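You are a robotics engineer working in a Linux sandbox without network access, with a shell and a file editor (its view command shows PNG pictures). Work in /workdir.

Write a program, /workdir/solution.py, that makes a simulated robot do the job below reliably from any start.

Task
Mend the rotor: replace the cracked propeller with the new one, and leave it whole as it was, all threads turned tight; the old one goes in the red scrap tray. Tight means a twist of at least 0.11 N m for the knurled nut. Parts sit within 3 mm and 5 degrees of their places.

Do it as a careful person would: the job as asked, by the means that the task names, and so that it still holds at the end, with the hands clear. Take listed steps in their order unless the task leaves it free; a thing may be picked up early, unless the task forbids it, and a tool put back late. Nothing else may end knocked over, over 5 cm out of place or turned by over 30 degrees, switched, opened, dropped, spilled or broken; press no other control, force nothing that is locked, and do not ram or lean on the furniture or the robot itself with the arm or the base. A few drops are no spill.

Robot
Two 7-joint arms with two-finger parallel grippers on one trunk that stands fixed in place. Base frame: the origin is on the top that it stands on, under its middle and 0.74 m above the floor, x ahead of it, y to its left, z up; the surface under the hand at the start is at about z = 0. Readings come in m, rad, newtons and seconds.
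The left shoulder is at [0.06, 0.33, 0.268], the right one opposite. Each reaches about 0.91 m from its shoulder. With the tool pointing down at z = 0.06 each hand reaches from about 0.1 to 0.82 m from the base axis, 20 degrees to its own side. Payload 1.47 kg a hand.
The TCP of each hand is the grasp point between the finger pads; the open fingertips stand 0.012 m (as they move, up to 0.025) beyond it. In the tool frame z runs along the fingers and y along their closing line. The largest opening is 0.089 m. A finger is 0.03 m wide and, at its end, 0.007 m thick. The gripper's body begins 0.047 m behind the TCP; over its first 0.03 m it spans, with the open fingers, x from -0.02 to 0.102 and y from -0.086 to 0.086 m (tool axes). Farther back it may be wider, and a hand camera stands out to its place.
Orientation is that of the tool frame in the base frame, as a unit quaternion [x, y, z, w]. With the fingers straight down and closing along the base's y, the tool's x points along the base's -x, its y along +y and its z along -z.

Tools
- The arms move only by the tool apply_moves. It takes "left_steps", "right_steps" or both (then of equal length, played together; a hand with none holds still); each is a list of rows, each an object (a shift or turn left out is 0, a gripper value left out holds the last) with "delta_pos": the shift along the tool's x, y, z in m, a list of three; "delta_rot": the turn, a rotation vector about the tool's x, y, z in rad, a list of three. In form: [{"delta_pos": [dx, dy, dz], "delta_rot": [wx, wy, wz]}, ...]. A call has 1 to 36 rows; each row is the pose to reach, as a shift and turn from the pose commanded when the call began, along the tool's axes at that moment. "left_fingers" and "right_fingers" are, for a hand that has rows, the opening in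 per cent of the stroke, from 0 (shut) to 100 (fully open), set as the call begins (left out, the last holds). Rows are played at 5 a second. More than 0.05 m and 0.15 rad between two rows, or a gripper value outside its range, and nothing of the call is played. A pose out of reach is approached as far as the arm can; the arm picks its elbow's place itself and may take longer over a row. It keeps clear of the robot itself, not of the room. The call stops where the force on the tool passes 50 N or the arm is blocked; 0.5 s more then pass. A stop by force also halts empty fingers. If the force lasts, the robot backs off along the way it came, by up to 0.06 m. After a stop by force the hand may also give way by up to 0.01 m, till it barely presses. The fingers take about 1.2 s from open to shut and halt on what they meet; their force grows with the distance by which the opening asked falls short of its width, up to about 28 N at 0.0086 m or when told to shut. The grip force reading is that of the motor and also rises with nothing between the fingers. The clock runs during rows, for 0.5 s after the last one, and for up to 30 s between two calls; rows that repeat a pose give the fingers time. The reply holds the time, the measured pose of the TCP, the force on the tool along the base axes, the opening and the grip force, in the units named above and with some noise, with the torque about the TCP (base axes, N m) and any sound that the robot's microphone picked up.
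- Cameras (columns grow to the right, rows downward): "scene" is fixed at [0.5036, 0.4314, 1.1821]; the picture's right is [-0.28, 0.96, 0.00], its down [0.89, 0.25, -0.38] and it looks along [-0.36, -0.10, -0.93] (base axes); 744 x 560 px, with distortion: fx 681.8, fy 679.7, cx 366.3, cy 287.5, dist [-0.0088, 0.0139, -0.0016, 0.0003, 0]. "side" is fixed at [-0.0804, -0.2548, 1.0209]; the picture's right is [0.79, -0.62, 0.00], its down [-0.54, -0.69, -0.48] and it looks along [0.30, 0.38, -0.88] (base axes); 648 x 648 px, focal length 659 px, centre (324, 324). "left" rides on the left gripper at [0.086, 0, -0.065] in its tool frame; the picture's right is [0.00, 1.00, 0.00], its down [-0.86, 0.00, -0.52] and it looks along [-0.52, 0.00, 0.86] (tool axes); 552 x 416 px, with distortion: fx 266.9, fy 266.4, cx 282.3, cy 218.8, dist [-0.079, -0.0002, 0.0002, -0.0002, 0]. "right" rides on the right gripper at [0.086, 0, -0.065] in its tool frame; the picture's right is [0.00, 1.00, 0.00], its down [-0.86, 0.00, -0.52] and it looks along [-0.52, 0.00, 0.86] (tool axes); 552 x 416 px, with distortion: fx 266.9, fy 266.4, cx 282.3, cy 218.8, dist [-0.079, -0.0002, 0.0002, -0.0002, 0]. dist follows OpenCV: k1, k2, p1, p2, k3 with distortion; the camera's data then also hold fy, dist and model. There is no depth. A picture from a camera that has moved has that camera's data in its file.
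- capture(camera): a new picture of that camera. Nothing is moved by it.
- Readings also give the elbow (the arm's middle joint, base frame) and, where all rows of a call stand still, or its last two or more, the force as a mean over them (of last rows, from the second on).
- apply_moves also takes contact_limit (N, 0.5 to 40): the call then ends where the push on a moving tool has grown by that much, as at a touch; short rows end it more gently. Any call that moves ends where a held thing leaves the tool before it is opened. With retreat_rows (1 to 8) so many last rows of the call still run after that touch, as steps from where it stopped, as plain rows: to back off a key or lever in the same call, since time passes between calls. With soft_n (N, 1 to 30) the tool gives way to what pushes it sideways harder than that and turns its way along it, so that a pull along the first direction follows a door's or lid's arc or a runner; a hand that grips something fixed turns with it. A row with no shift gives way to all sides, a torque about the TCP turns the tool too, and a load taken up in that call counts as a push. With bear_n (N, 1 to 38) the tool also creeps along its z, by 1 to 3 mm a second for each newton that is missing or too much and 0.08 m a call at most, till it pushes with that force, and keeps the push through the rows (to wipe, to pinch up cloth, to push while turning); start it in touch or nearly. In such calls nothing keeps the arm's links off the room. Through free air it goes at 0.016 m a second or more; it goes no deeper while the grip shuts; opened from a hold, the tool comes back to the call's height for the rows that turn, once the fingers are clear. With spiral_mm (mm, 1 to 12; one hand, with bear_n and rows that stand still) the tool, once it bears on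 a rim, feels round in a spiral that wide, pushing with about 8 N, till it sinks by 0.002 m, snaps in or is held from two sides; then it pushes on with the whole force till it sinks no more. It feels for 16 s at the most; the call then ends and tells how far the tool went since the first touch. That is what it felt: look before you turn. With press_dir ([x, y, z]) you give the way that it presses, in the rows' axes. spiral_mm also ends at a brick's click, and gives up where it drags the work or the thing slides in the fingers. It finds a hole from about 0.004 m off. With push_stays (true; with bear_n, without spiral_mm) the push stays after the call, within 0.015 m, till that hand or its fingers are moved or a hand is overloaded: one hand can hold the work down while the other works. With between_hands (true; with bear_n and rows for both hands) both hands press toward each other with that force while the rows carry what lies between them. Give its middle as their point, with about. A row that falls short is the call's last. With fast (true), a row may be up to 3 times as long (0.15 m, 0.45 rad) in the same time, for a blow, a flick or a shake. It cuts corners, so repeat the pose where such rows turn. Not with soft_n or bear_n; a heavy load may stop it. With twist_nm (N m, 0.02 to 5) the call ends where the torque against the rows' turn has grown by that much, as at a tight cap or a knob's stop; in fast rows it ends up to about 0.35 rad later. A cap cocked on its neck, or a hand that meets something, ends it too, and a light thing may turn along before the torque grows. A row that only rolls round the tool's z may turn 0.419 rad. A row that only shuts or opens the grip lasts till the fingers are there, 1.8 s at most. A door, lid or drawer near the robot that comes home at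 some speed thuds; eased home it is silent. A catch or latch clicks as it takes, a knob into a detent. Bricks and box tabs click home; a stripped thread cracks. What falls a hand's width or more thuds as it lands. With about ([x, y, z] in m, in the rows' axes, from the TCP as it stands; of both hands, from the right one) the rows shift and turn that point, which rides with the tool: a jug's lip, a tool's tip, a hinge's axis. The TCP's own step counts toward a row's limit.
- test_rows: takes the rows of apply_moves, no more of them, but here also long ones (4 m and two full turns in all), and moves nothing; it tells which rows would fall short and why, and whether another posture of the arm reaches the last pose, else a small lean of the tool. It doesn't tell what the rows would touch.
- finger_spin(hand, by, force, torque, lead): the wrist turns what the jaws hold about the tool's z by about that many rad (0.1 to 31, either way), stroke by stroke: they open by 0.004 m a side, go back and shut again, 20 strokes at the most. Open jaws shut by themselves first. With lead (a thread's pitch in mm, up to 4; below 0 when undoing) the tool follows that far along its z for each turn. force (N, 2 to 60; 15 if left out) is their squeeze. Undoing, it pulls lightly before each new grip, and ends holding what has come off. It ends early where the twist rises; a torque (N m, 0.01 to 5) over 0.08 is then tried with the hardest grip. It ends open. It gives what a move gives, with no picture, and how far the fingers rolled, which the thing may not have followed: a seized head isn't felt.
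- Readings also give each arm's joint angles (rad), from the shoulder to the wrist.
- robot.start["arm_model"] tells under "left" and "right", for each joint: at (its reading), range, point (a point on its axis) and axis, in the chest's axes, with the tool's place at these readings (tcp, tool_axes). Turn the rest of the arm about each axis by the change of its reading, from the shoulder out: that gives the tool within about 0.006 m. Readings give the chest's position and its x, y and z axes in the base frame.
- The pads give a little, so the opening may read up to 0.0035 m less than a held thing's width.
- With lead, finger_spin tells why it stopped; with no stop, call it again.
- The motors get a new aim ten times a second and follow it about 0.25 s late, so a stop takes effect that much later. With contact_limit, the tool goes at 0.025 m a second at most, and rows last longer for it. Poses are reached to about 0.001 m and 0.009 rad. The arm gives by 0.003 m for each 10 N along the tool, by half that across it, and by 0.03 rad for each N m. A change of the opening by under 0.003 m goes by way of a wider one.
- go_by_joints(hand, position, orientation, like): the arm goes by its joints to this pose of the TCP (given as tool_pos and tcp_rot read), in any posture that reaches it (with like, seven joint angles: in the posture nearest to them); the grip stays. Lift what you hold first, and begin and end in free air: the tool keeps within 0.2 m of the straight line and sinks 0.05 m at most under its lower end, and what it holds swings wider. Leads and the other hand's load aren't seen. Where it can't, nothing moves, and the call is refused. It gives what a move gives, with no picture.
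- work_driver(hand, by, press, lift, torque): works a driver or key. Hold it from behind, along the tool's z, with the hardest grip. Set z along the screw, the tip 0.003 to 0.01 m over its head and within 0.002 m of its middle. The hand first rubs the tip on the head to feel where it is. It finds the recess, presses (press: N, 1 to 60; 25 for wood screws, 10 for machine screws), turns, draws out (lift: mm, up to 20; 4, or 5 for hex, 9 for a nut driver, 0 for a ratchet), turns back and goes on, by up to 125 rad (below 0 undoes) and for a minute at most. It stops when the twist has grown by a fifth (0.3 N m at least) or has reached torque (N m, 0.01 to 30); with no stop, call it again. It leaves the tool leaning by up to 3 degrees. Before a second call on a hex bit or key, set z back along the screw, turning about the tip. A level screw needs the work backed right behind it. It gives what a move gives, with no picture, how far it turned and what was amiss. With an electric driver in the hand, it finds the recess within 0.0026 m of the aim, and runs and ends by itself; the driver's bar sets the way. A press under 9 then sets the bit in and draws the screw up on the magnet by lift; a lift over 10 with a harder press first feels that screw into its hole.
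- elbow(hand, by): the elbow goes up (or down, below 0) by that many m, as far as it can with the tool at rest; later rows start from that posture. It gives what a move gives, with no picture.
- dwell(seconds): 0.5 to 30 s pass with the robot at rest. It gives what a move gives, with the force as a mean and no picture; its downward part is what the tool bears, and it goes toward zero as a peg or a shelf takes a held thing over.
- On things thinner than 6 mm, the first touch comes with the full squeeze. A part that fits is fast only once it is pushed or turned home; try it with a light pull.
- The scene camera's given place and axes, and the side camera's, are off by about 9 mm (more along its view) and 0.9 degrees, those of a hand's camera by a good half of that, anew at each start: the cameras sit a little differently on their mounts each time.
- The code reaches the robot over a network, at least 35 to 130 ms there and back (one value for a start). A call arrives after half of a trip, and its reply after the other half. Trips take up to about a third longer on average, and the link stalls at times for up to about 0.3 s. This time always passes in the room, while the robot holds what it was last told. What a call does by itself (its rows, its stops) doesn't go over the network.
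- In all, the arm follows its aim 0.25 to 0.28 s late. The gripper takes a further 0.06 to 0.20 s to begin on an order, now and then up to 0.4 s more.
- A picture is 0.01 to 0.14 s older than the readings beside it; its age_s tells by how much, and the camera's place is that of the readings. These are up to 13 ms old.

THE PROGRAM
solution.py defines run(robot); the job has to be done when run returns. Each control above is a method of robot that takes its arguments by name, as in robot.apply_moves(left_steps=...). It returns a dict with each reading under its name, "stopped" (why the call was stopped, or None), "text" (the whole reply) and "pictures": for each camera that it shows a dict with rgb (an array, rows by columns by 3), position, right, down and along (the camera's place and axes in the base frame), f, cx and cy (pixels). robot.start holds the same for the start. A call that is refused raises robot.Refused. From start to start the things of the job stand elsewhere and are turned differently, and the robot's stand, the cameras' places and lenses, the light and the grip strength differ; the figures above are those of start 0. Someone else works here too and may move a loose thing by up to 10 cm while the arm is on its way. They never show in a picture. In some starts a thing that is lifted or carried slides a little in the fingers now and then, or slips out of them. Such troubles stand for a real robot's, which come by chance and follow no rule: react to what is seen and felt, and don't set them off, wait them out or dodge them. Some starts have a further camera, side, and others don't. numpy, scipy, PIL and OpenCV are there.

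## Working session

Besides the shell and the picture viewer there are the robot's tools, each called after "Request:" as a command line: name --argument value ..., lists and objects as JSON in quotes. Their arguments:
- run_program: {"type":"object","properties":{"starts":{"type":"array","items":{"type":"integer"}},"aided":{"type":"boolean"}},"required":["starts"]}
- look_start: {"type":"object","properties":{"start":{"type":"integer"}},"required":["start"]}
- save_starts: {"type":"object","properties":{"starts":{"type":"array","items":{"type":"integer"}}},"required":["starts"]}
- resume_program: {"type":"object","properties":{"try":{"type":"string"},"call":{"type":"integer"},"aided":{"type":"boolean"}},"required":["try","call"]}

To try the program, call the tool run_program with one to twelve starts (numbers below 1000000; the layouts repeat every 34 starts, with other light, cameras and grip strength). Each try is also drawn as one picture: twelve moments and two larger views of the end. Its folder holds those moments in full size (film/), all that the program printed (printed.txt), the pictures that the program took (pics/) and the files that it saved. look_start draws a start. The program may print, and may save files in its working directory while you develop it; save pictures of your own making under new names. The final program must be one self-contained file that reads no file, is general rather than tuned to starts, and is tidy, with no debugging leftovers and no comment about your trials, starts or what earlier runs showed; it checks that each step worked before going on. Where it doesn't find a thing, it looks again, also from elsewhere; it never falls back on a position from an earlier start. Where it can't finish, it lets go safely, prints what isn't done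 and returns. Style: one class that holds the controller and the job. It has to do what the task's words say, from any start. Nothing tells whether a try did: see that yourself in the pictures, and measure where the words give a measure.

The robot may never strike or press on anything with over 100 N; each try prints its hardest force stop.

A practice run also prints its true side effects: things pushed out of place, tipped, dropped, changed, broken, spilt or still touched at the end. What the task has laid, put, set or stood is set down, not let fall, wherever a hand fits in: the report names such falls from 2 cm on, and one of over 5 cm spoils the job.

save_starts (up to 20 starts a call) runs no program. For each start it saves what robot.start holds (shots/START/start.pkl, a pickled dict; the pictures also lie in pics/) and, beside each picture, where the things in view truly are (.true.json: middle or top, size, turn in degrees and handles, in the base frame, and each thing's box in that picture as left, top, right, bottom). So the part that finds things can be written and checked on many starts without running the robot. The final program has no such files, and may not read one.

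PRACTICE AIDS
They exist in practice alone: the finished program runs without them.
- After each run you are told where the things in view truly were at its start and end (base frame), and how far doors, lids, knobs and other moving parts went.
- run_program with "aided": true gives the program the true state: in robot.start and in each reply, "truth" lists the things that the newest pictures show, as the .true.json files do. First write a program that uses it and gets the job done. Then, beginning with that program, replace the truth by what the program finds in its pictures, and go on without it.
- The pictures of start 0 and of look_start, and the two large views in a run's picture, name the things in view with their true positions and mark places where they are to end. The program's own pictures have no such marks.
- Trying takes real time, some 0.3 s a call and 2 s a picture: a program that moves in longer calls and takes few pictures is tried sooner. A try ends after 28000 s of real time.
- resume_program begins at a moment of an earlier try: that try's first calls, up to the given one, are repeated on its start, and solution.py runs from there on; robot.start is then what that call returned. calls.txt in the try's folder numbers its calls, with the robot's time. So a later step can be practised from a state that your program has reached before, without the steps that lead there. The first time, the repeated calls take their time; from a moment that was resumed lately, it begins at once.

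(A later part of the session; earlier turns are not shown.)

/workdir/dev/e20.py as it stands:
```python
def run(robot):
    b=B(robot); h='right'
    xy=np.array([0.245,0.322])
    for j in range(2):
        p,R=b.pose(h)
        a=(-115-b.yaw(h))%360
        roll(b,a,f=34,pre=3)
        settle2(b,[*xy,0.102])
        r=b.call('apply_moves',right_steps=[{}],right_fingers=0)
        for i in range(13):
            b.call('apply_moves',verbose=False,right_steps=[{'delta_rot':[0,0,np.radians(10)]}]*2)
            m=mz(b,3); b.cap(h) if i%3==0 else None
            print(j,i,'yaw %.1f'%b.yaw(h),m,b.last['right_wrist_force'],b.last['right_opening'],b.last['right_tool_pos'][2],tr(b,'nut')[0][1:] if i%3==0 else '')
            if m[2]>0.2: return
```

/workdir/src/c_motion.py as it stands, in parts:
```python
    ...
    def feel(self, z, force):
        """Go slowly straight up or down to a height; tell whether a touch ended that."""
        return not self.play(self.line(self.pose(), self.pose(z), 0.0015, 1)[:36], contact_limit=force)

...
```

```bash
cd /workdir; sed -n '/>> gauge_rotor/,$p' runs/035_start7/log.txt | cut -c1-250 | awk '/>> unscrew second/{s=1} /^>> take_off plate/{s=0} !s' | sed -n 1,215p | sed 's/apply r //; s/right_fingers/f/; s/contact_limit/cl/' | awk 'NR<95 || NR>125'
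```

```text
>> gauge_rotor
#22 t=31 n=5 {'f': 60.67415730337079} [0.3944, -0.5051, 0.3301] psi 106.6 F [-0.4, 0.6, 0.0] Mz -0.02 op 0.0542 
#24 t=35 n=14  [0.1953, -0.1236, 0.3294] psi 1.3 F [0.2, 0.4, 0.4] Mz 0.01 op 0.0542 
#25 t=36 n=4  [0.1946, -0.1249, 0.2603] psi 1.5 F [-0.5, -0.3, 0.2] Mz -0.01 op 0.0542 
#26 capture right
   = spot_rotor right -> [0.8862,[ 0.19   -0.15   -1.5327]]
#28 t=38 n=1  [0.1906, -0.1507, 0.2605] psi 2.1 F [-0.4, 0.4, 0.5] Mz 0.04 op 0.0542 
#29 t=39 n=4  [0.189, -0.15, 0.2205] psi 1.9 F [0.7, -0.5, 0.2] Mz 0.01 op 0.0542 
#31 t=42 n=9  [0.1898, -0.1494, 0.2307] psi -49.4 F [0.6, 0.1, 0.0] Mz -0.01 op 0.0542 
#32 capture right
#34 t=46 n=15  [0.19, -0.15, 0.2297] psi 53.7 F [-1.0, 0.0, -0.3] Mz 0.01 op 0.0542 
#35 capture right
#37 t=48 n=9  [0.1909, -0.1514, 0.1699] psi 2.4 F [-0.6, -0.2, 0.8] Mz -0.01 op 0.0542 
#38 capture right
   T scrap tray [0.217, 0.252, 0.015] -99.0 0;
#40 t=52 n=10  [0.1903, -0.1498, 0.1704] psi -55.0 F [0.6, 0.0, -0.3] Mz 0.02 op 0.0542 
#41 capture right
#43 t=56 n=17  [0.1902, -0.1501, 0.1697] psi 59.5 F [0.0, 0.0, 0.5] Mz -0.01 op 0.0542 
#44 capture right
   = calibrate find [ 0.19   -0.15   -1.5327] 0.0800 [0] [0.2300,0.2300,0.1700,0.1700,0.1700] 1.0000 -> [ 0.1943 -0.15   -1.5327]
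   mount [ 0.1224 -3.5028 -2.3532  6.5826 -0.5033 -0.4574]
>> make_room
>> take_off spinner
>> lift_off spinner
#45 t=58 n=5 {'f': 60.67415730337079} [0.1902, -0.1501, 0.1697] psi 59.5 F [1.1, 0.6, -0.2] Mz -0.01 op 0.0542 
#47 t=61 n=10  [0.1946, -0.1496, 0.1703] psi 2.2 F [-0.4, 0.3, 0.2] Mz -0.02 op 0.0542 
>> grasp spinner [ 0.1943 -0.15    0.13    0.0381] 0.0640
#48 t=63 n=1 {'cl': 5} [0.1958, -0.1485, 0.1343] psi 2.3 F [0.0, -0.6, -0.4] Mz 0.02 op 0.0542 
#49 t=64 n=3 {'cl': 4} [0.1954, -0.1502, 0.131] psi 2.2 F [0.8, -0.1, -0.1] Mz 0.01 op 0.0542 
#50 t=66 n=5 {'f': 0.0} [0.1954, -0.15, 0.131] psi 2.3 F [-0.2, 0.1, 0.0] Mz 0.01 op 0.0242 
#51 t=69 n=10 {'cl': 25} [0.1944, -0.1496, 0.1447] psi 2.3 F [-0.2, -0.3, -1.3] Mz -0.01 op 0.0242 ['heard: pop']
#52 t=70 n=1  [0.1952, -0.15, 0.1712] psi 2.3 F [0.0, -0.2, -0.4] Mz 0.01 op 0.0242 
>> park [right]
   = free_places spinner [right] -> [[ 0.32   -0.02    0.5617],[0.32   0.02   0.5617],[ 0.3   -0.28   5.274],[ 0.3    -0.34    5.5358],[ 0.28   -0.38    6.0594]]
#54 t=72 n=4  [0.2568, -0.0855, 0.1698] psi 32.2 F [0.4, -0.7, 0.1] Mz 0.0 op 0.0242 
#55 t=74 n=6  [0.3204, -0.0203, 0.1693] psi 32.2 F [0.2, 1.0, 0.7] Mz 0.01 op 0.0242 
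>> lower 0.0000 0.0080
#56 t=78 n=4 {'cl': 4} [0.3186, -0.0198, 0.0749] psi 32.2 F [-0.2, -0.5, -0.3] Mz 0.0 op 0.0242 
#57 t=81 n=14 {'cl': 3} [0.3201, -0.02, 0.0671] psi 32.2 F [0.3, 0.5, 0.6] Mz -0.02 op 0.0242 ["stopped in row 9 (right hand): the force on the tool changed by as much as was asked; the commanded pose now lies on the row's line, as
#58 t=82 n=5 {'f': 60.67415730337079} [0.3202, -0.02, 0.0671] psi 32.2 F [0.0, -0.4, -1.2] Mz 0.01 op 0.0535 
#59 t=84 n=4  [0.3212, -0.0214, 0.1099] psi 32.0 F [-0.6, -0.7, -0.3] Mz -0.02 op 0.0535 
#60 capture right
   T knurled nut [0.195, -0.128, 0.073] -90.0 0; knurled nut [0.195, -0.172, 0.073] -90.0 0; spinner [0.32, -0.02, 0.028] -60.0 0;
   = measure right spinner [ 0.32   -0.02    0.5617] -> [ 0.3185 -0.0205  0.5617]
#61 t=85 n=2  [0.3222, -0.02, 0.1709] psi 32.2 F [0.2, -0.6, -0.1] Mz 0.01 op 0.0535 
>> gauge_studs
#62 t=87 n=5 {'f': 60.67415730337079} [0.3223, -0.0201, 0.1709] psi 32.2 F [-0.3, 0.3, 0.8] Mz 0.02 op 0.0535 
#64 t=88 n=2  [0.2605, -0.0402, 0.1714] psi 17.0 F [-0.7, 0.6, 1.0] Mz 0.03 op 0.0535 
#65 t=90 n=6  [0.1943, -0.1497, 0.1718] psi 2.2 F [-0.1, -0.6, 0.7] Mz 0.03 op 0.0535 
#67 t=92 n=9  [0.1946, -0.1498, 0.1732] psi -49.2 F [0.1, 0.4, 0.7] Mz -0.02 op 0.0535 
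#68 capture right
   = hole_pair right [ 0.1943 -0.15   -1.5327] 0.0825 0.0200 -> [[ 0.1945 -0.1293] [ 0.1951 -0.1718]]
#70 t=97 n=15  [0.1939, -0.1496, 0.1723] psi 53.8 F [0.0, -0.3, 0.2] Mz -0.02 op 0.0535 
#71 capture right
   = hole_pair right [ 0.1943 -0.15   -1.5327] 0.0825 0.0200 -> [[ 0.1938 -0.1289] [ 0.1942 -0.1713]]
#73 t=99 n=9  [0.1944, -0.1499, 0.1325] psi 2.3 F [0.0, 0.3, 0.4] Mz -0.03 op 0.0535 
#74 capture right
   = hole_pair right [ 0.1943 -0.15   -1.5327] 0.0825 0.0200 -> [[ 0.1955 -0.1289] [ 0.1959 -0.1712]]
#76 t=102 n=10  [0.1946, -0.1498, 0.1322] psi -55.2 F [0.9, 0.6, -0.1] Mz -0.01 op 0.0535 
#77 capture right
   = hole_pair right [ 0.1943 -0.15   -1.5327] 0.0825 0.0200 -> [[ 0.1949 -0.1308] [ 0.1954 -0.1727]]
#79 t=107 n=17  [0.194, -0.1502, 0.1318] psi 59.5 F [-0.6, -0.2, 0.0] Mz -0.02 op 0.0535 
#80 capture right
   = hole_pair right [ 0.1943 -0.15   -1.5327] 0.0825 0.0200 -> [[ 0.1943 -0.1278] [ 0.1948 -0.1699]]
   = calibrate <lambda> [ 0.1943 -0.15   -1.5327] 0.0825 [-0.0220,0.0220] [0.1725 0.1725 0.1325 0.1325 0.1325] 0.4000 -> [ 0.1941 -0.1505 -1.5594]
   mount [ 0.4475 -2.662  -8.2972  8.0057 -0.0657 -0.434 ]
>> take_off first nut
>> unscrew first nut
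#81 t=108 n=1  [0.1952, -0.15, 0.1702] psi 59.5 F [-1.4, 0.2, 0.0] Mz 0.03 op 0.0535 
#82 t=110 n=5 {'f': 34.044943820224724} [0.1952, -0.1498, 0.1703] psi 59.5 F [0.4, 0.1, -0.5] Mz 0.01 op 0.031 
#84 t=113 n=10  [0.194, -0.1281, 0.1708] psi 0.5 F [-0.5, 0.5, -0.1] Mz 0.02 op 0.031 
   = reach_nut first nut -> [-1.4886,1.5114]
#87 t=116 n=13  [0.1937, -0.1279, 0.1323] psi -85.3 F [0.6, -0.2, -0.3] Mz 0.02 op 0.031 
#88 t=119 n=1 {'cl': 5} [0.1923, -0.1292, 0.1023] psi -85.2 F [-0.2, -0.4, 0.0] Mz -0.02 op 0.031 
#89 t=120 n=4 {'f': 0.0} [0.1946, -0.1289, 0.1022] psi -85.4 F [7.7, 0.6, 0.3] Mz 0.04 op 0.0218 
#90 t=123 n=9  [0.1949, -0.1274, 0.103] psi 86.6 F [2.6, 0.2, 1.9] Mz -0.01 op 0.0212 
#91 t=126 n=12 {'f': 34.044943820224724} [0.1936, -0.1275, 0.1018] psi -85.2 F [0.1, 0.2, 0.0] Mz -0.02 op 0.0304 
#92 t=128 n=4 {'f': 0.0} [0.1948, -0.1276, 0.1018] psi -85.4 F [4.7, 0.7, 0.5] Mz -0.01 op 0.0217 
#93 t=131 n=9  [0.1951, -0.1285, 0.1022] psi 86.6 F [0.1, -0.1, -0.6] Mz 0.0 op 0.0217 
#94 t=134 n=12 {'f': 34.044943820224724} [0.1939, -0.1296, 0.1021] psi -85.2 F [-0.3, 0.4, 0.3] Mz 0.01 op 0.0296 
#95 t=136 n=4 {'f': 0.0} [0.195, -0.1296, 0.1021] psi -85.1 F [3.4, -0.3, -0.1] Mz 0.0 op 0.022 
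#96 t=138 n=9  [0.1951, -0.1265, 0.1026] psi 86.7 F [1.5, 2.9, -0.3] Mz 0.0 op 0.022 
#97 t=142 n=12 {'f': 34.044943820224724} [0.193, -0.1282, 0.1012] psi -85.4 F [0.5, -0.7, -1.1] Mz 0.01 op 0.03 
#98 t=144 n=4 {'f': 0.0} [0.195, -0.1281, 0.1016] psi -85.4 F [6.6, 0.6, 1.2] Mz 0.02 op 0.0214 
#99 t=147 n=9  [0.195, -0.1283, 0.1021] psi 86.3 F [3.0, -0.5, 1.1] Mz 0.0 op 0.0214 
#100 t=150 n=12 {'f': 34.044943820224724} [0.1936, -0.1288, 0.1011] psi -85.7 F [-0.6, 0.5, -0.6] Mz 0.01 op 0.0305 
#101 t=152 n=4 {'f': 0.0} [0.1952, -0.1286, 0.1013] psi -85.6 F [5.8, 0.0, 1.2] Mz -0.02 op 0.0214 
#102 t=155 n=9  [0.1949, -0.1275, 0.1018] psi 86.6 F [3.4, 2.2, -0.2] Mz -0.02 op 0.0214 
#103 t=158 n=12 {'f': 34.044943820224724} [0.1936, -0.1288, 0.1021] psi -85.5 F [0.7, 0.3, -0.2] Mz -0.02 op 0.0304 
#104 t=160 n=4 {'f': 0.0} [0.1948, -0.1285, 0.1021] psi -85.5 F [2.7, -0.2, -0.1] Mz 0.03 op 0.0223 
#105 t=163 n=9  [0.1949, -0.1275, 0.1029] psi 86.7 F [2.1, 0.1, 0.6] Mz 0.01 op 0.0223 
#106 t=166 n=12 {'f': 34.044943820224724} [0.1936, -0.1284, 0.1026] psi -85.4 F [0.1, -0.1, 0.4] Mz 0.01 op 0.0299 
#107 t=168 n=4 {'f': 0.0} [0.1951, -0.1286, 0.1026] psi -85.4 F [3.3, 0.8, -0.8] Mz -0.03 op 0.0219 
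#108 t=171 n=9  [0.1948, -0.1276, 0.1034] psi 86.6 F [3.4, 3.3, -0.2] Mz 0.01 op 0.0219 
#138 t=241 n=3  [0.2796, -0.2604, 0.0742] psi -44.0 F [0.7, 0.4, 0.2] Mz 0.01 op 0.04 
#139 capture right
   T knurled nut [0.281, -0.26, 0.01] -156.0 0;
   = measure right first nut [ 0.28  -0.26  -0.774] -> [ 0.2797 -0.2602 -0.774 ]
#140 t=242 n=3  [0.281, -0.2612, 0.1683] psi -44.0 F [-0.4, 0.4, 0.3] Mz 0.0 op 0.04 
>> take_off second nut
>> take_off plate
>> lift_off plate
#200 t=379 n=5 {'f': 89.88764044943821} [0.2999, -0.3419, 0.1707] psi -44.5 F [-0.7, -1.1, 0.0] Mz 0.02 op 0.08 
#202 t=380 n=2  [0.2586, -0.2803, 0.171] psi -44.6 F [-0.5, 0.0, 0.1] Mz 0.0 op 0.08 
#203 t=383 n=8  [0.1936, -0.1508, 0.1701] psi 0.9 F [0.2, 0.2, 1.1] Mz 0.01 op 0.08 
>> grasp plate [ 0.1941 -0.1505  0.0767  0.0114] 0.0550
#204 t=387 n=3 {'cl': 5} [0.1941, -0.1522, 0.0806] psi 0.9 F [0.4, -0.1, 0.1] Mz -0.02 op 0.08 
#205 t=388 n=3 {'cl': 4} [0.1939, -0.1513, 0.0764] psi 0.9 F [0.3, -0.6, 0.3] Mz -0.01 op 0.08 
#206 t=390 n=5 {'f': 0.0} [0.194, -0.1505, 0.0767] psi 0.9 F [-0.3, 2.4, 2.3] Mz -0.02 op 0.0638 
#207 t=396 n=24 {'cl': 25} [0.1931, -0.1514, 0.1126] psi 0.8 F [0.9, 0.2, -0.5] Mz -0.01 op 0.0638 
#208 t=397 n=2  [0.1936, -0.1525, 0.1692] psi 0.8 F [0.7, -0.3, -0.3] Mz -0.01 op 0.0638 
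>> park [right]
   = free_places plate [right] -> [[ 0.26   -0.44   -1.5594],[0.32   0.12   4.2002],[ 0.36    0.1    -1.0358],[ 0.3    -0.44   -1.2976],[-0.08   -0.14   -1.5594]]
#210 t=399 n=5  [0.2599, -0.2805, 0.1694] psi 0.8 F [0.6, 0.6, -0.4] Mz -0.01 op 0.0638 
#211 t=401 n=8  [0.2607, -0.4397, 0.1689] psi 0.8 F [0.1, 0.2, -1.0] Mz 0.02 op 0.0638 
>> lower 0.0000 0.0080
#212 t=408 n=5 {'cl': 4} [0.2618, -0.4387, 0.0285] psi 0.8 F [0.6, 0.6, 0.1] Mz -0.01 op 0.0638 
#213 t=410 n=14 {'cl': 3} [0.26, -0.4405, 0.0218] psi 0.8 F [0.0, -1.1, 0.1] Mz -0.01 op 0.0638 ["stopped in row 7 (right hand): the force on the tool changed by as much as was asked; the commanded pose now lies on the row's line, 
#214 t=411 n=5 {'f': 89.88764044943821} [0.26, -0.4404, 0.0217] psi 0.8 F [-0.9, -0.2, 0.5] Mz 0.05 op 0.08 
#215 t=413 n=4  [0.2605, -0.4396, 0.0637] psi 0.8 F [-0.7, 0.0, 0.2] Mz 0.01 op 0.08 
#216 capture right
   T clamp plate [0.261, -0.44, 0.004] -89.0 0; cracked propeller [0.195, -0.151, 0.049] -90.0 0;
   = measure right plate [ 0.26   -0.44   -1.5594] -> [ 0.2599 -0.441  -1.5541]
#217 t=414 n=3  [0.2599, -0.4384, 0.1702] psi 0.8 F [0.3, 0.5, 0.2] Mz 0.02 op 0.08 
>> take_off cracked propeller
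>> lift_off cracked propeller
#218 t=417 n=5 {'f': 49.43820224719101} [0.2598, -0.4389, 0.1705] psi 0.8 F [0.2, 0.0, 0.1] Mz -0.02 op 0.0441 
#220 t=420 n=12  [0.2605, -0.2186, 0.1682] psi 90.8 F [-0.3, 0.3, 0.5] Mz -0.01 op 0.0441 
#221 t=422 n=5  [0.1935, -0.149, 0.1686] psi 90.6 F [0.0, -0.9, -0.4] Mz 0.01 op 0.0441 
>> grasp cracked propeller [ 0.1941 -0.1505  0.0687  1.5822] 0.0420
#222 t=426 n=3 {'cl': 5} [0.1943, -0.1525, 0.0699] psi 90.6 F [-0.5, 0.0, -1.2] Mz -0.01 op 0.0441 
#223 t=428 n=3 {'cl': 4} [0.1947, -0.1512, 0.0673] psi 90.6 F [0.3, 0.1, 0.3] Mz -0.01 op 0.0441 
#224 t=430 n=5 {'f': 0.0} [0.195, -0.1509, 0.0671] psi 90.6 F [1.1, -0.2, 1.6] Mz -0.01 op 0.0258 
#225 t=436 n=25 {'cl': 25} [0.1944, -0.1511, 0.1042] psi 90.6 F [1.0, 0.4, -0.4] Mz -0.02 op 0.0258 
#226 t=437 n=3  [0.1933, -0.1493, 0.1693] psi 90.5 F [-0.3, 0.1, -0.1] Mz 0.02 op 0.0258 
>> scrap
#228 t=441 n=16  [0.3184, 0.2225, 0.1677] psi -11.0 F [0.1, -0.4, -0.4] Mz 0.07 op 0.0258 
#229 capture right
   T cracked propeller [0.319, 0.222, 0.149] 169.0 0;
   = measure right tray [0.2206 0.2419 1.3784] -> [0.2106 0.2508 1.4118]
#231 t=443 n=1  [0.3185, 0.2225, 0.1689] psi -11.0 F [0.4, -0.1, -0.1] Mz -0.01 op 0.0258 
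#232 t=447 n=14  [0.2103, 0.2517, 0.1687] psi 81.0 F [1.1, 0.7, -0.7] Mz 0.02 op 0.0258 
#233 t=452 n=6 {'cl': 4} [0.2104, 0.2512, 0.0619] psi 81.0 F [-0.3, 0.6, -1.3] Mz -0.04 op 0.0258 
#234 capture right
   T cracked propeller [0.211, 0.252, 0.043] -99.0 0;
   = hole_pair right [0.2104 0.2512 1.4123] 0.0498 0.0200 -> [[0.2066 0.2293] [0.2129 0.2725]]
   = measure right cracked propeller [0.2104 0.2512 1.4123] 0.0368 -> [0.2098 0.2509 1.4249]
   = in_hand -> [0.2098 0.2509 1.4249]
   offset [-0.3673 -0.5738] lift 0.0251
#235 t=453 n=3  [0.2104, 0.2512, 0.062] psi 81.0 F [-0.1, 0.3, -0.7] Mz -0.01 op 0.0258 
>> lower 0.0040
#236 t=455 n=1 {'cl': 4} [0.2106, 0.2512, 0.0359] psi 81.0 F [-0.1, -0.1, -0.9] Mz -0.01 op 0.0258 
#237 t=457 n=14 {'cl': 3} [0.2112, 0.2509, 0.0292] psi 81.0 F [0.1, 0.6, 0.8] Mz -0.02 op 0.0258 ["stopped in row 7 (right hand): the force on the tool changed by as much as was asked; the commanded pose now lies on the row's line,
#238 t=459 n=5 {'f': 49.43820224719101} [0.2113, 0.2508, 0.0292] psi 81.0 F [0.0, -0.7, 0.0] Mz 0.03 op 0.0436 
#239 t=460 n=4  [0.2115, 0.2501, 0.0807] psi 81.0 F [-0.1, -0.4, 0.6] Mz 0.0 op 0.0436 
#240 capture right
   T cracked propeller [0.211, 0.251, 0.011] -99.0 0;
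   = hole_pair right [0.2106 0.2508 1.4118] 0.0170 0.0200 -> [[0.2072 0.2287] [0.2137 0.2719]]
   = measure right cracked propeller [0.2106 0.2508 1.4118] 0.0040 -> [0.2104 0.2503 1.4195]
#241 t=462 n=3  [0.2125, 0.249, 0.172] psi 81.0 F [-0.5, -0.1, -0.1] Mz 0.01 op 0.0431 
>> fit new propeller
>> use right
>> pick_up new propeller
#242 t=463 n=5 {'f': 49.43820224719101} [0.2123, 0.2493, 0.1718] psi 81.0 F [0.0, 1.4, 0.1] Mz -0.02 op 0.0435 
#244 t=468 n=17  [0.2608, -0.3991, 0.172] psi 80.5 F [-0.9, 0.4, -0.9] Mz 0.05 op 0.0435 
#245 t=471 n=8  [0.1392, -0.597, 0.1719] psi 80.0 F [-0.1, -0.9, 0.2] Mz -0.03 op 0.0435 
#246 capture right
   = hole_pair right [ 0.1371 -0.598   1.4   ] 0.0130 0.0200 -> [[ 0.1251 -0.6054] [ 0.1336 -0.5636]]
   = measure right new propeller [ 0.1371 -0.598   1.4   ] -> [ 0.1294 -0.5845  1.37  ]
#247 t=477 n=5 {'cl': 5} [0.1297, -0.5851, 0.0692] psi 78.6 F [0.0, 0.0, -0.6] Mz 0.02 op 0.0435 
#248 capture right
   = hole_pair right [ 0.1294 -0.5845  1.37  ] 0.0130 0.0200 -> [[ 0.1251 -0.6056] [ 0.1341 -0.5628]]
   = measure right new propeller [ 0.1294 -0.5845  1.37  ] -> [ 0.1296 -0.5842  1.3638]
#249 t=478 n=3  [0.1287, -0.5848, 0.0689] psi 78.1 F [-0.7, 0.4, -0.2] Mz 0.02 op 0.0435 
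>> grasp new propeller [ 0.1294 -0.5843  0.0267  1.3636] 0.0000
#250 t=480 n=1 {'cl': 5} [0.129, -0.5844, 0.0333] psi 78.1 F [-0.3, 0.2, 0.1] Mz 0.02 op 0.0435 
#251 t=482 n=3 {'cl': 4} [0.1287, -0.5854, 0.0293] psi 78.1 F [0.3, -1.1, -0.5] Mz -0.01 op 0.0435 
#252 t=484 n=5 {'f': 0.0} [0.1287, -0.5853, 0.0293] psi 78.1 F [-0.2, -0.7, 0.6] Mz -0.01 op 0.026 
>> draw_out [ 0.1296 -0.5842  1.3638]
#253 t=485 n=5  [0.1299, -0.5858, 0.172] psi 78.1 F [0.7, 0.0, -0.5] Mz -0.03 op 0.026 
#255 t=488 n=8  [0.3195, -0.458, 0.1713] psi 84.1 F [0.1, -0.3, -0.6] Mz 0.0 op 0.026 
#256 t=492 n=14  [0.1939, -0.1501, 0.1706] psi 90.4 F [0.5, -0.6, 0.4] Mz -0.04 op 0.026 
#257 t=495 n=4 {'cl': 4} [0.194, -0.1512, 0.1124] psi 90.4 F [0.2, -0.9, -0.4] Mz -0.02 op 0.026 
#258 capture right
```

```bash
cd /workdir; grep -m1 "stopped in row" runs/035_start7/log.txt | cut -c120-600; sed -n '/^#258 /,$p' runs/035_start7/log.txt | cut -c1-190 |  sed 's/apply r //; s/right_fingers/f/; s/contact_limit/cl/; s/\["stopped in row \([0-9]*\).*/STOP \1/' | awk 'NR<62 || (NR>88 && NR<106)'; tail -32 runs/035_start7/log.txt | cut -c1-290 |  sed 's/apply r //; s/right_fingers/f/; s/contact_limit/cl/; s/\["stopped in row \([0-9]*\).*/STOP \1/'
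```

```text
ped in row 9 (right hand): the force on the tool changed by as much as was asked; the commanded pose now lies on the row's line, as far along as the tool got"]
#258 capture right
   T new propeller [0.194, -0.149, 0.09] 90.0 0;
   = hole_pair right [ 0.194  -0.1512  1.5811] 0.0961 0.0200 -> [[ 0.1937 -0.1715] [ 0.1928 -0.1277]]
   = measure right new propeller [ 0.194  -0.1512  1.5811] 0.0831 -> [ 0.1932 -0.1496  1.5904]
   = in_hand -> [ 0.1932 -0.1496  1.5904]
   offset [ 1.6337 -0.7609] lift 0.0293
#259 t=496 n=3  [0.1948, -0.1525, 0.1121] psi 90.4 F [-1.0, -0.3, -1.5] Mz 0.04 op 0.026 
#260 t=499 n=30 {'cl': 4} [0.1946, -0.1515, 0.0989] psi 90.4 F [0.2, 0.3, -0.2] Mz -0.02 op 0.026 STOP 12
#261 t=518 n=5 {'bear_n': 10, 'spiral_mm': 4} [0.1957, -0.1518, 0.0712] psi 89.7 F [-3.7, 3.1, 6.8] Mz 0.09 op 0.026 ['the right tool went since the first touch: [0.0008, -0.0002, -0
#262 t=520 n=5 {'f': 49.43820224719101} [0.1949, -0.1538, 0.0681] psi 89.6 F [0.0, 0.5, -0.6] Mz 0.01 op 0.0436 
#263 t=522 n=2  [0.1956, -0.1535, 0.1176] psi 89.6 F [-0.7, 0.6, -0.4] Mz -0.01 op 0.0436 
#264 capture right
   T new propeller [0.195, -0.15, 0.049] 90.0 0;
>> fit plate
>> use right
>> pick_up plate
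#265 t=523 n=2  [0.1962, -0.1546, 0.1701] psi 89.6 F [0.2, 0.7, 0.6] Mz 0.0 op 0.0436 
#266 t=525 n=5 {'f': 89.88764044943821} [0.1963, -0.1544, 0.1701] psi 89.6 F [0.6, 1.0, 0.3] Mz 0.01 op 0.0796 
#268 t=527 n=3  [0.2589, -0.219, 0.1717] psi 89.6 F [-0.3, 0.4, 0.0] Mz 0.02 op 0.0796 
#269 t=531 n=14  [0.2597, -0.4407, 0.1712] psi 1.1 F [-0.1, 0.3, -0.5] Mz -0.02 op 0.0796 
#270 capture right
   = measure right plate [ 0.2599 -0.441  -1.5541] -> [ 0.26   -0.4411 -1.551 ]
#271 t=536 n=5 {'cl': 5} [0.2616, -0.4387, 0.0626] psi 1.3 F [0.7, 0.1, -0.8] Mz -0.03 op 0.0796 
#272 capture right
   = measure right plate [ 0.26   -0.4411 -1.551 ] -> [ 0.26   -0.441  -1.5508]
#273 t=538 n=3  [0.2604, -0.4397, 0.063] psi 1.3 F [0.4, 0.0, 0.8] Mz -0.02 op 0.0796 
>> grasp plate [ 0.2601 -0.4407  0.0217  0.0205] 0.0000
#274 t=540 n=1 {'cl': 5} [0.26, -0.4396, 0.0261] psi 1.3 F [-0.3, 0.6, -1.0] Mz -0.02 op 0.0796 
#275 t=541 n=3 {'cl': 4} [0.2595, -0.4408, 0.0228] psi 1.3 F [0.8, 0.1, 0.2] Mz 0.02 op 0.0796 
#276 t=544 n=5 {'f': 0.0} [0.26, -0.441, 0.0229] psi 1.3 F [-0.9, 0.1, -0.9] Mz 0.01 op 0.0643 
#277 t=546 n=5  [0.2604, -0.442, 0.1711] psi 1.1 F [0.1, -0.4, -0.2] Mz 0.04 op 0.0643 
#279 t=548 n=6  [0.2588, -0.2809, 0.1708] psi 0.7 F [-0.4, -0.7, 0.1] Mz 0.01 op 0.0643 
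#280 t=550 n=7  [0.1935, -0.1509, 0.1714] psi 0.7 F [0.8, 0.2, -0.5] Mz -0.01 op 0.0643 
#281 t=554 n=5 {'cl': 4} [0.1942, -0.1505, 0.1067] psi 0.7 F [-0.2, 0.6, -0.4] Mz 0.01 op 0.0643 
#282 capture right
   T clamp plate [0.196, -0.15, 0.088] -90.0 0;
   = measure right plate [ 0.1942 -0.1505 -1.5592] 0.0838 -> [ 0.1941 -0.1508 -1.5357]
   = in_hand -> [ 0.1941 -0.1508 -1.5357]
   offset [-0.0983  0.2934] lift 0.0229
#283 t=555 n=3  [0.1942, -0.1505, 0.1067] psi 0.7 F [0.3, -0.8, -1.0] Mz 0.02 op 0.0643 
#284 t=558 n=21 {'cl': 4} [0.1947, -0.1512, 0.0932] psi 0.7 F [0.3, 0.5, -0.5] Mz 0.03 op 0.0643 STOP 11
#285 t=561 n=5 {'bear_n': 10, 'spiral_mm': 4} [0.1933, -0.1505, 0.0779] psi 0.3 F [0.2, 0.2, 0.2] Mz 0.01 op 0.0643 ['the right tool went since the first touch: [-0.0012, 0.0, -0.014
#286 t=562 n=5 {'f': 89.88764044943821} [0.1933, -0.1505, 0.0779] psi 0.3 F [0.0, 0.7, 0.2] Mz 0.0 op 0.0802 
#287 t=564 n=2  [0.1932, -0.1501, 0.1274] psi 0.3 F [-0.1, -0.1, 0.3] Mz 0.02 op 0.0802 
#288 capture right
   T clamp plate [0.195, -0.151, 0.059] -90.0 0;
>> screw_on first nut
>> use right
>> pick_up first nut
#289 t=565 n=2  [0.1933, -0.151, 0.1705] psi 0.3 F [-0.7, 0.5, 0.3] Mz -0.02 op 0.0802 
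#290 t=567 n=5 {'f': 44.943820224719104} [0.1933, -0.1509, 0.1703] psi 0.3 F [0.0, 0.5, -0.1] Mz -0.03 op 0.0401 
#292 t=570 n=6  [0.2603, -0.2191, 0.1701] psi -44.6 F [0.8, 0.7, 0.0] Mz 0.02 op 0.0401 
#293 t=571 n=4  [0.2798, -0.2589, 0.1705] psi -44.5 F [-0.4, -0.1, 0.9] Mz -0.03 op 0.0401 
#294 capture right
   = measure right first nut [ 0.2797 -0.2602 -0.774 ] -> [ 0.2795 -0.2604 -0.774 ]
#295 t=576 n=5 {'cl': 5} [0.2794, -0.2607, 0.0745] psi -44.5 F [-0.1, 0.3, -0.7] Mz 0.02 op 0.0401 
#296 capture right
   = measure right first nut [ 0.2795 -0.2604 -0.774 ] -> [ 0.2798 -0.2602 -0.774 ]
#297 t=577 n=3  [0.2801, -0.2602, 0.0742] psi -44.5 F [-0.7, 0.9, -0.8] Mz -0.03 op 0.0401 
>> grasp first nut [ 0.2799 -0.2602  0.033  -0.7762] 0.0000
#298 t=580 n=1 {'cl': 5} [0.2795, -0.2599, 0.0369] psi -44.5 F [0.4, -0.7, -0.2] Mz -0.02 op 0.0401 
#323 t=626 n=12 {'f': 34.044943820224724} [0.193, -0.1287, 0.1021] psi 86.8 F [-0.4, -0.4, 0.5] Mz 0.02 op 0.0298 
#324 t=628 n=4 {'f': 0.0} [0.1949, -0.1287, 0.1021] psi 86.6 F [6.1, -0.6, 0.0] Mz 0.01 op 0.0221 
#325 t=630 n=9 {'twist_nm': 0.08} [0.195, -0.1271, 0.1015] psi -85.1 F [6.2, 5.3, -0.3] Mz -0.01 op 0.0215 
#326 t=634 n=12 {'f': 34.044943820224724} [0.1934, -0.1288, 0.1014] psi 86.8 F [0.3, -0.9, -0.1] Mz 0.02 op 0.0297 
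#327 t=636 n=4 {'f': 0.0} [0.1949, -0.1289, 0.1014] psi 86.5 F [6.9, -1.8, -0.4] Mz -0.03 op 0.021 
#328 t=639 n=9 {'twist_nm': 0.08} [0.195, -0.1271, 0.1012] psi -85.2 F [7.5, 7.3, -0.6] Mz 0.04 op 0.021 
#329 t=642 n=12 {'f': 34.044943820224724} [0.1927, -0.1297, 0.102] psi 86.8 F [-0.4, -0.5, -1.0] Mz -0.02 op 0.0304 
#330 t=644 n=4 {'f': 0.0} [0.1947, -0.1299, 0.1022] psi 86.6 F [6.3, -0.9, -0.3] Mz 0.02 op 0.0217 
#331 t=647 n=9 {'twist_nm': 0.08} [0.1947, -0.1262, 0.1016] psi -85.4 F [7.7, 6.7, -0.4] Mz 0.04 op 0.0217 
#332 t=651 n=12 {'f': 34.044943820224724} [0.1937, -0.1291, 0.1024] psi 86.7 F [-0.1, 1.2, 0.9] Mz -0.04 op 0.0296 
#333 t=653 n=4 {'f': 0.0} [0.1947, -0.1294, 0.102] psi 86.8 F [5.4, -0.2, 0.4] Mz 0.01 op 0.0221 
#334 t=656 n=9 {'twist_nm': 0.08} [0.1947, -0.1267, 0.1016] psi -85.5 F [7.7, 6.8, 1.0] Mz 0.05 op 0.0221 
#335 t=660 n=12 {'f': 34.044943820224724} [0.1932, -0.1294, 0.1015] psi 87.0 F [-0.1, -0.2, 0.6] Mz 0.03 op 0.0301 
#336 t=662 n=4 {'f': 0.0} [0.1949, -0.1296, 0.1015] psi 86.8 F [6.0, -0.7, 0.0] Mz -0.02 op 0.0217 
#337 t=664 n=9 {'twist_nm': 0.08} [0.1947, -0.1268, 0.1012] psi -85.2 F [7.8, 7.4, -1.9] Mz 0.05 op 0.0217 
#338 t=668 n=12 {'f': 34.044943820224724} [0.1933, -0.1292, 0.1022] psi 86.7 F [-0.1, -0.7, -0.3] Mz 0.0 op 0.0303 
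#339 t=670 n=4 {'f': 0.0} [0.1949, -0.1296, 0.1025] psi 86.7 F [5.2, -1.5, 0.4] Mz 0.03 op 0.0215 
#422 t=876 n=2  [0.1952, -0.1726, 0.1713] psi 72.6 F [1.4, -0.2, 0.8] Mz 0.01 op 0.0325 
#423 capture right
   T knurled nut [0.195, -0.172, 0.073] -27.0 0;
>> fit spinner
>> use right
>> pick_up spinner
#424 t=878 n=5 {'f': 60.67415730337079} [0.1951, -0.173, 0.1706] psi 72.6 F [-0.6, -0.1, -0.3] Mz 0.0 op 0.0536 
#426 t=881 n=6  [0.3184, -0.0201, 0.1687] psi 32.0 F [0.2, 0.3, -0.2] Mz 0.02 op 0.0536 
#427 t=882 n=3  [0.3176, -0.0201, 0.1676] psi 32.0 F [0.5, 0.4, -0.2] Mz 0.01 op 0.0536 
#428 capture right
   = measure right spinner [ 0.3185 -0.0205  0.5617] -> [ 0.319  -0.0206  0.5617]
#429 t=886 n=4 {'cl': 5} [0.3202, -0.0208, 0.1079] psi 32.0 F [0.5, 0.4, -0.1] Mz 0.0 op 0.0536 
#430 capture right
   = measure right spinner [ 0.319  -0.0206  0.5617] -> [ 0.3186 -0.0207  0.5617]
#431 t=888 n=3  [0.3191, -0.0205, 0.1084] psi 32.0 F [-0.1, -0.1, -0.8] Mz -0.02 op 0.0536 
>> grasp spinner [ 0.3187 -0.0206  0.066   0.5599] 0.0000
#432 t=890 n=1 {'cl': 5} [0.3185, -0.0202, 0.0678] psi 32.0 F [0.0, -0.5, -0.5] Mz -0.01 op 0.0536 
#433 t=891 n=3 {'cl': 4} [0.3186, -0.0203, 0.0664] psi 32.0 F [0.6, -0.5, -0.1] Mz 0.0 op 0.0536 
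#434 t=894 n=5 {'f': 0.0} [0.3186, -0.0203, 0.0664] psi 32.0 F [0.4, -0.8, 0.2] Mz 0.01 op 0.0239 
#435 t=895 n=4  [0.3178, -0.021, 0.1708] psi 32.0 F [0.5, -0.2, -0.3] Mz 0.0 op 0.0239 
#437 t=898 n=8  [0.1941, -0.1495, 0.1696] psi 2.5 F [-0.1, -0.3, -0.6] Mz 0.01 op 0.0239 
#438 t=899 n=3 {'cl': 4} [0.1943, -0.1497, 0.1575] psi 2.6 F [0.2, -0.1, -0.1] Mz -0.01 op 0.0239 
   = in_hand -> [ 0.1943 -0.1497  0.0404]
   offset [0. 0.] lift 0.0664
#439 t=901 n=3  [0.1939, -0.1509, 0.1576] psi 2.6 F [-0.6, -0.4, -0.9] Mz 0.03 op 0.0239 
#440 t=905 n=20 {'cl': 4} [0.1939, -0.1501, 0.1305] psi 2.3 F [0.7, 1.1, 1.1] Mz -0.03 op 0.0239 ['heard: snap', "stopped in row 20 (right hand): the force on the tool changed by as much as was asked; the commanded pose now lies on the row's line, as far along as the too
#441 t=913 n=5 {'bear_n': 10, 'spiral_mm': 4} [0.1927, -0.1509, 0.1303] psi 2.5 F [0.8, 1.8, 0.1] Mz -0.01 op 0.0239 ['the right tool went since the first touch: [-0.0011, -0.0009, -0.0002]', 'stopped in row 5 (right hand): it sank and bears again, or is held from two sides; the co
#442 t=915 n=5 {'f': 60.67415730337079} [0.1928, -0.1513, 0.1296] psi 2.5 F [0.6, 0.2, -0.7] Mz -0.01 op 0.0536 
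#443 t=916 n=2  [0.1929, -0.1525, 0.1804] psi 2.5 F [0.0, 0.3, 0.5] Mz -0.01 op 0.0536 
#444 capture right
   T spinner [0.195, -0.15, 0.091] -90.0 0;
#445 t=917 n=2  [0.192, -0.1523, 0.2392] psi 2.5 F [-0.5, -0.4, -0.2] Mz -0.02 op 0.0536 
```

```bash
cd /workdir; grep -h -o "\['.*\|\[\".*" runs/035_start7/log.txt runs/035_start9/log.txt | sed 's/row [0-9]*/row N/; s/\[-\?0\.[0-9e, .-]*\]/[..]/' | sort | uniq -c | cut -c1-520; grep -n -B3 -A1 "finge r" runs/035_start9/log.txt | cut -c1-200; grep -h "the commanded pose" runs/0[12]*/printed.txt | grep -o "the commanded pose[^'\"]*" | sort | uniq -c
```

```text
     35 ["stopped in row N (right hand): the force on the tool changed by as much as was asked; the commanded pose now lies on the row's line, as far along as the tool got"]
      2 ['fingers rolled: 0.035', 'strokes: 2', 'stopped: the twist at the wrist rose to the torque asked for']
      2 ['fingers rolled: 0.192', 'strokes: 2', 'stopped: the twist at the wrist rose to the torque asked for']
      2 ['heard: pop']
      1 ['heard: snap', "stopped in row N (right hand): the force on the tool changed by as much as was asked; the commanded pose now lies on the row's line, as far along as the tool got"]
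      4 ['stopped in row N (right hand): the torque grew by the amount asked; the commanded pose is now the measured one']
      1 ['the right tool went since the first touch: [..]', 'heard: snap', 'stopped in row N (right hand): it sank and bears again, or is held from two sides; the commanded pose is now the measured one']
      4 ['the right tool went since the first touch: [..]', 'stopped in row N (right hand): it sank and bears again, or is held from two sides; the commanded pose is now the measured one']
      1 ['the right tool went since the first touch: [..]']
433-#345 t=671 apply r n=4 {'right_fingers': 0.0} [0.2991, -0.2357, 0.1023] psi 130.6 F [2.4, 1.9, 0.3] Mz 0.01 op 0.0212 
434-#346 t=673 apply r n=9 {'twist_nm': 0.08} [0.2988, -0.2357, 0.102] psi 43.7 F [-0.2, 0.4, 0.1] Mz -0.09 op 0.0212 ['stopped in row 7 (right hand): the torque grew by the amount asked; the commande
435-#347 t=675 apply r n=8 {'right_fingers': 34.044943820224724} [0.2989, -0.2362, 0.1017] psi 130.5 F [-0.2, -0.2, 0.0] Mz 0.02 op 0.0303 
436:#348 t=687 finge r n=0 {'by': 1.5, 'force': 30, 'torque': 0.16, 'lead': np.float64(1.0)} [0.2991, -0.2357, 0.1016] psi 117.1 F [0.1, 0.5, -0.3] Mz 0.01 op 0.0326 ['fingers rolled: 0.035', 'strokes
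437-#349 t=688 apply r n=2  [0.2982, -0.2358, 0.17] psi 117.1 F [0.0, -0.4, 0.8] Mz -0.01 op 0.0326 
--
507-#410 t=821 apply r n=4 {'right_fingers': 0.0} [0.3301, -0.2668, 0.1024] psi 130.5 F [2.5, 3.4, 0.0] Mz -0.02 op 0.0219 
508-#411 t=822 apply r n=9 {'twist_nm': 0.08} [0.3292, -0.2676, 0.1023] psi 42.8 F [-1.3, 0.8, 0.5] Mz -0.02 op 0.021 ['stopped in row 7 (right hand): the torque grew by the amount asked; the commande
509-#412 t=825 apply r n=8 {'right_fingers': 34.044943820224724} [0.3302, -0.2675, 0.1021] psi 130.5 F [0.7, 0.2, 0.4] Mz 0.0 op 0.0304 
510:#413 t=837 finge r n=0 {'by': 1.5, 'force': 30, 'torque': 0.16, 'lead': np.float64(1.0)} [0.3304, -0.2674, 0.102] psi 112.7 F [0.2, -0.6, 0.3] Mz 0.0 op 0.0324 ['fingers rolled: 0.192', 'strokes: 
511-#414 t=838 apply r n=2  [0.3301, -0.2681, 0.1699] psi 112.7 F [0.5, -0.3, 0.4] Mz 0.01 op 0.0324 
      1 the commanded pose is now 
      2 the commanded pose is now the me
      3 the commanded pose is now the measured one
      2 the commanded pose now 
     16 the commanded pose now l
```

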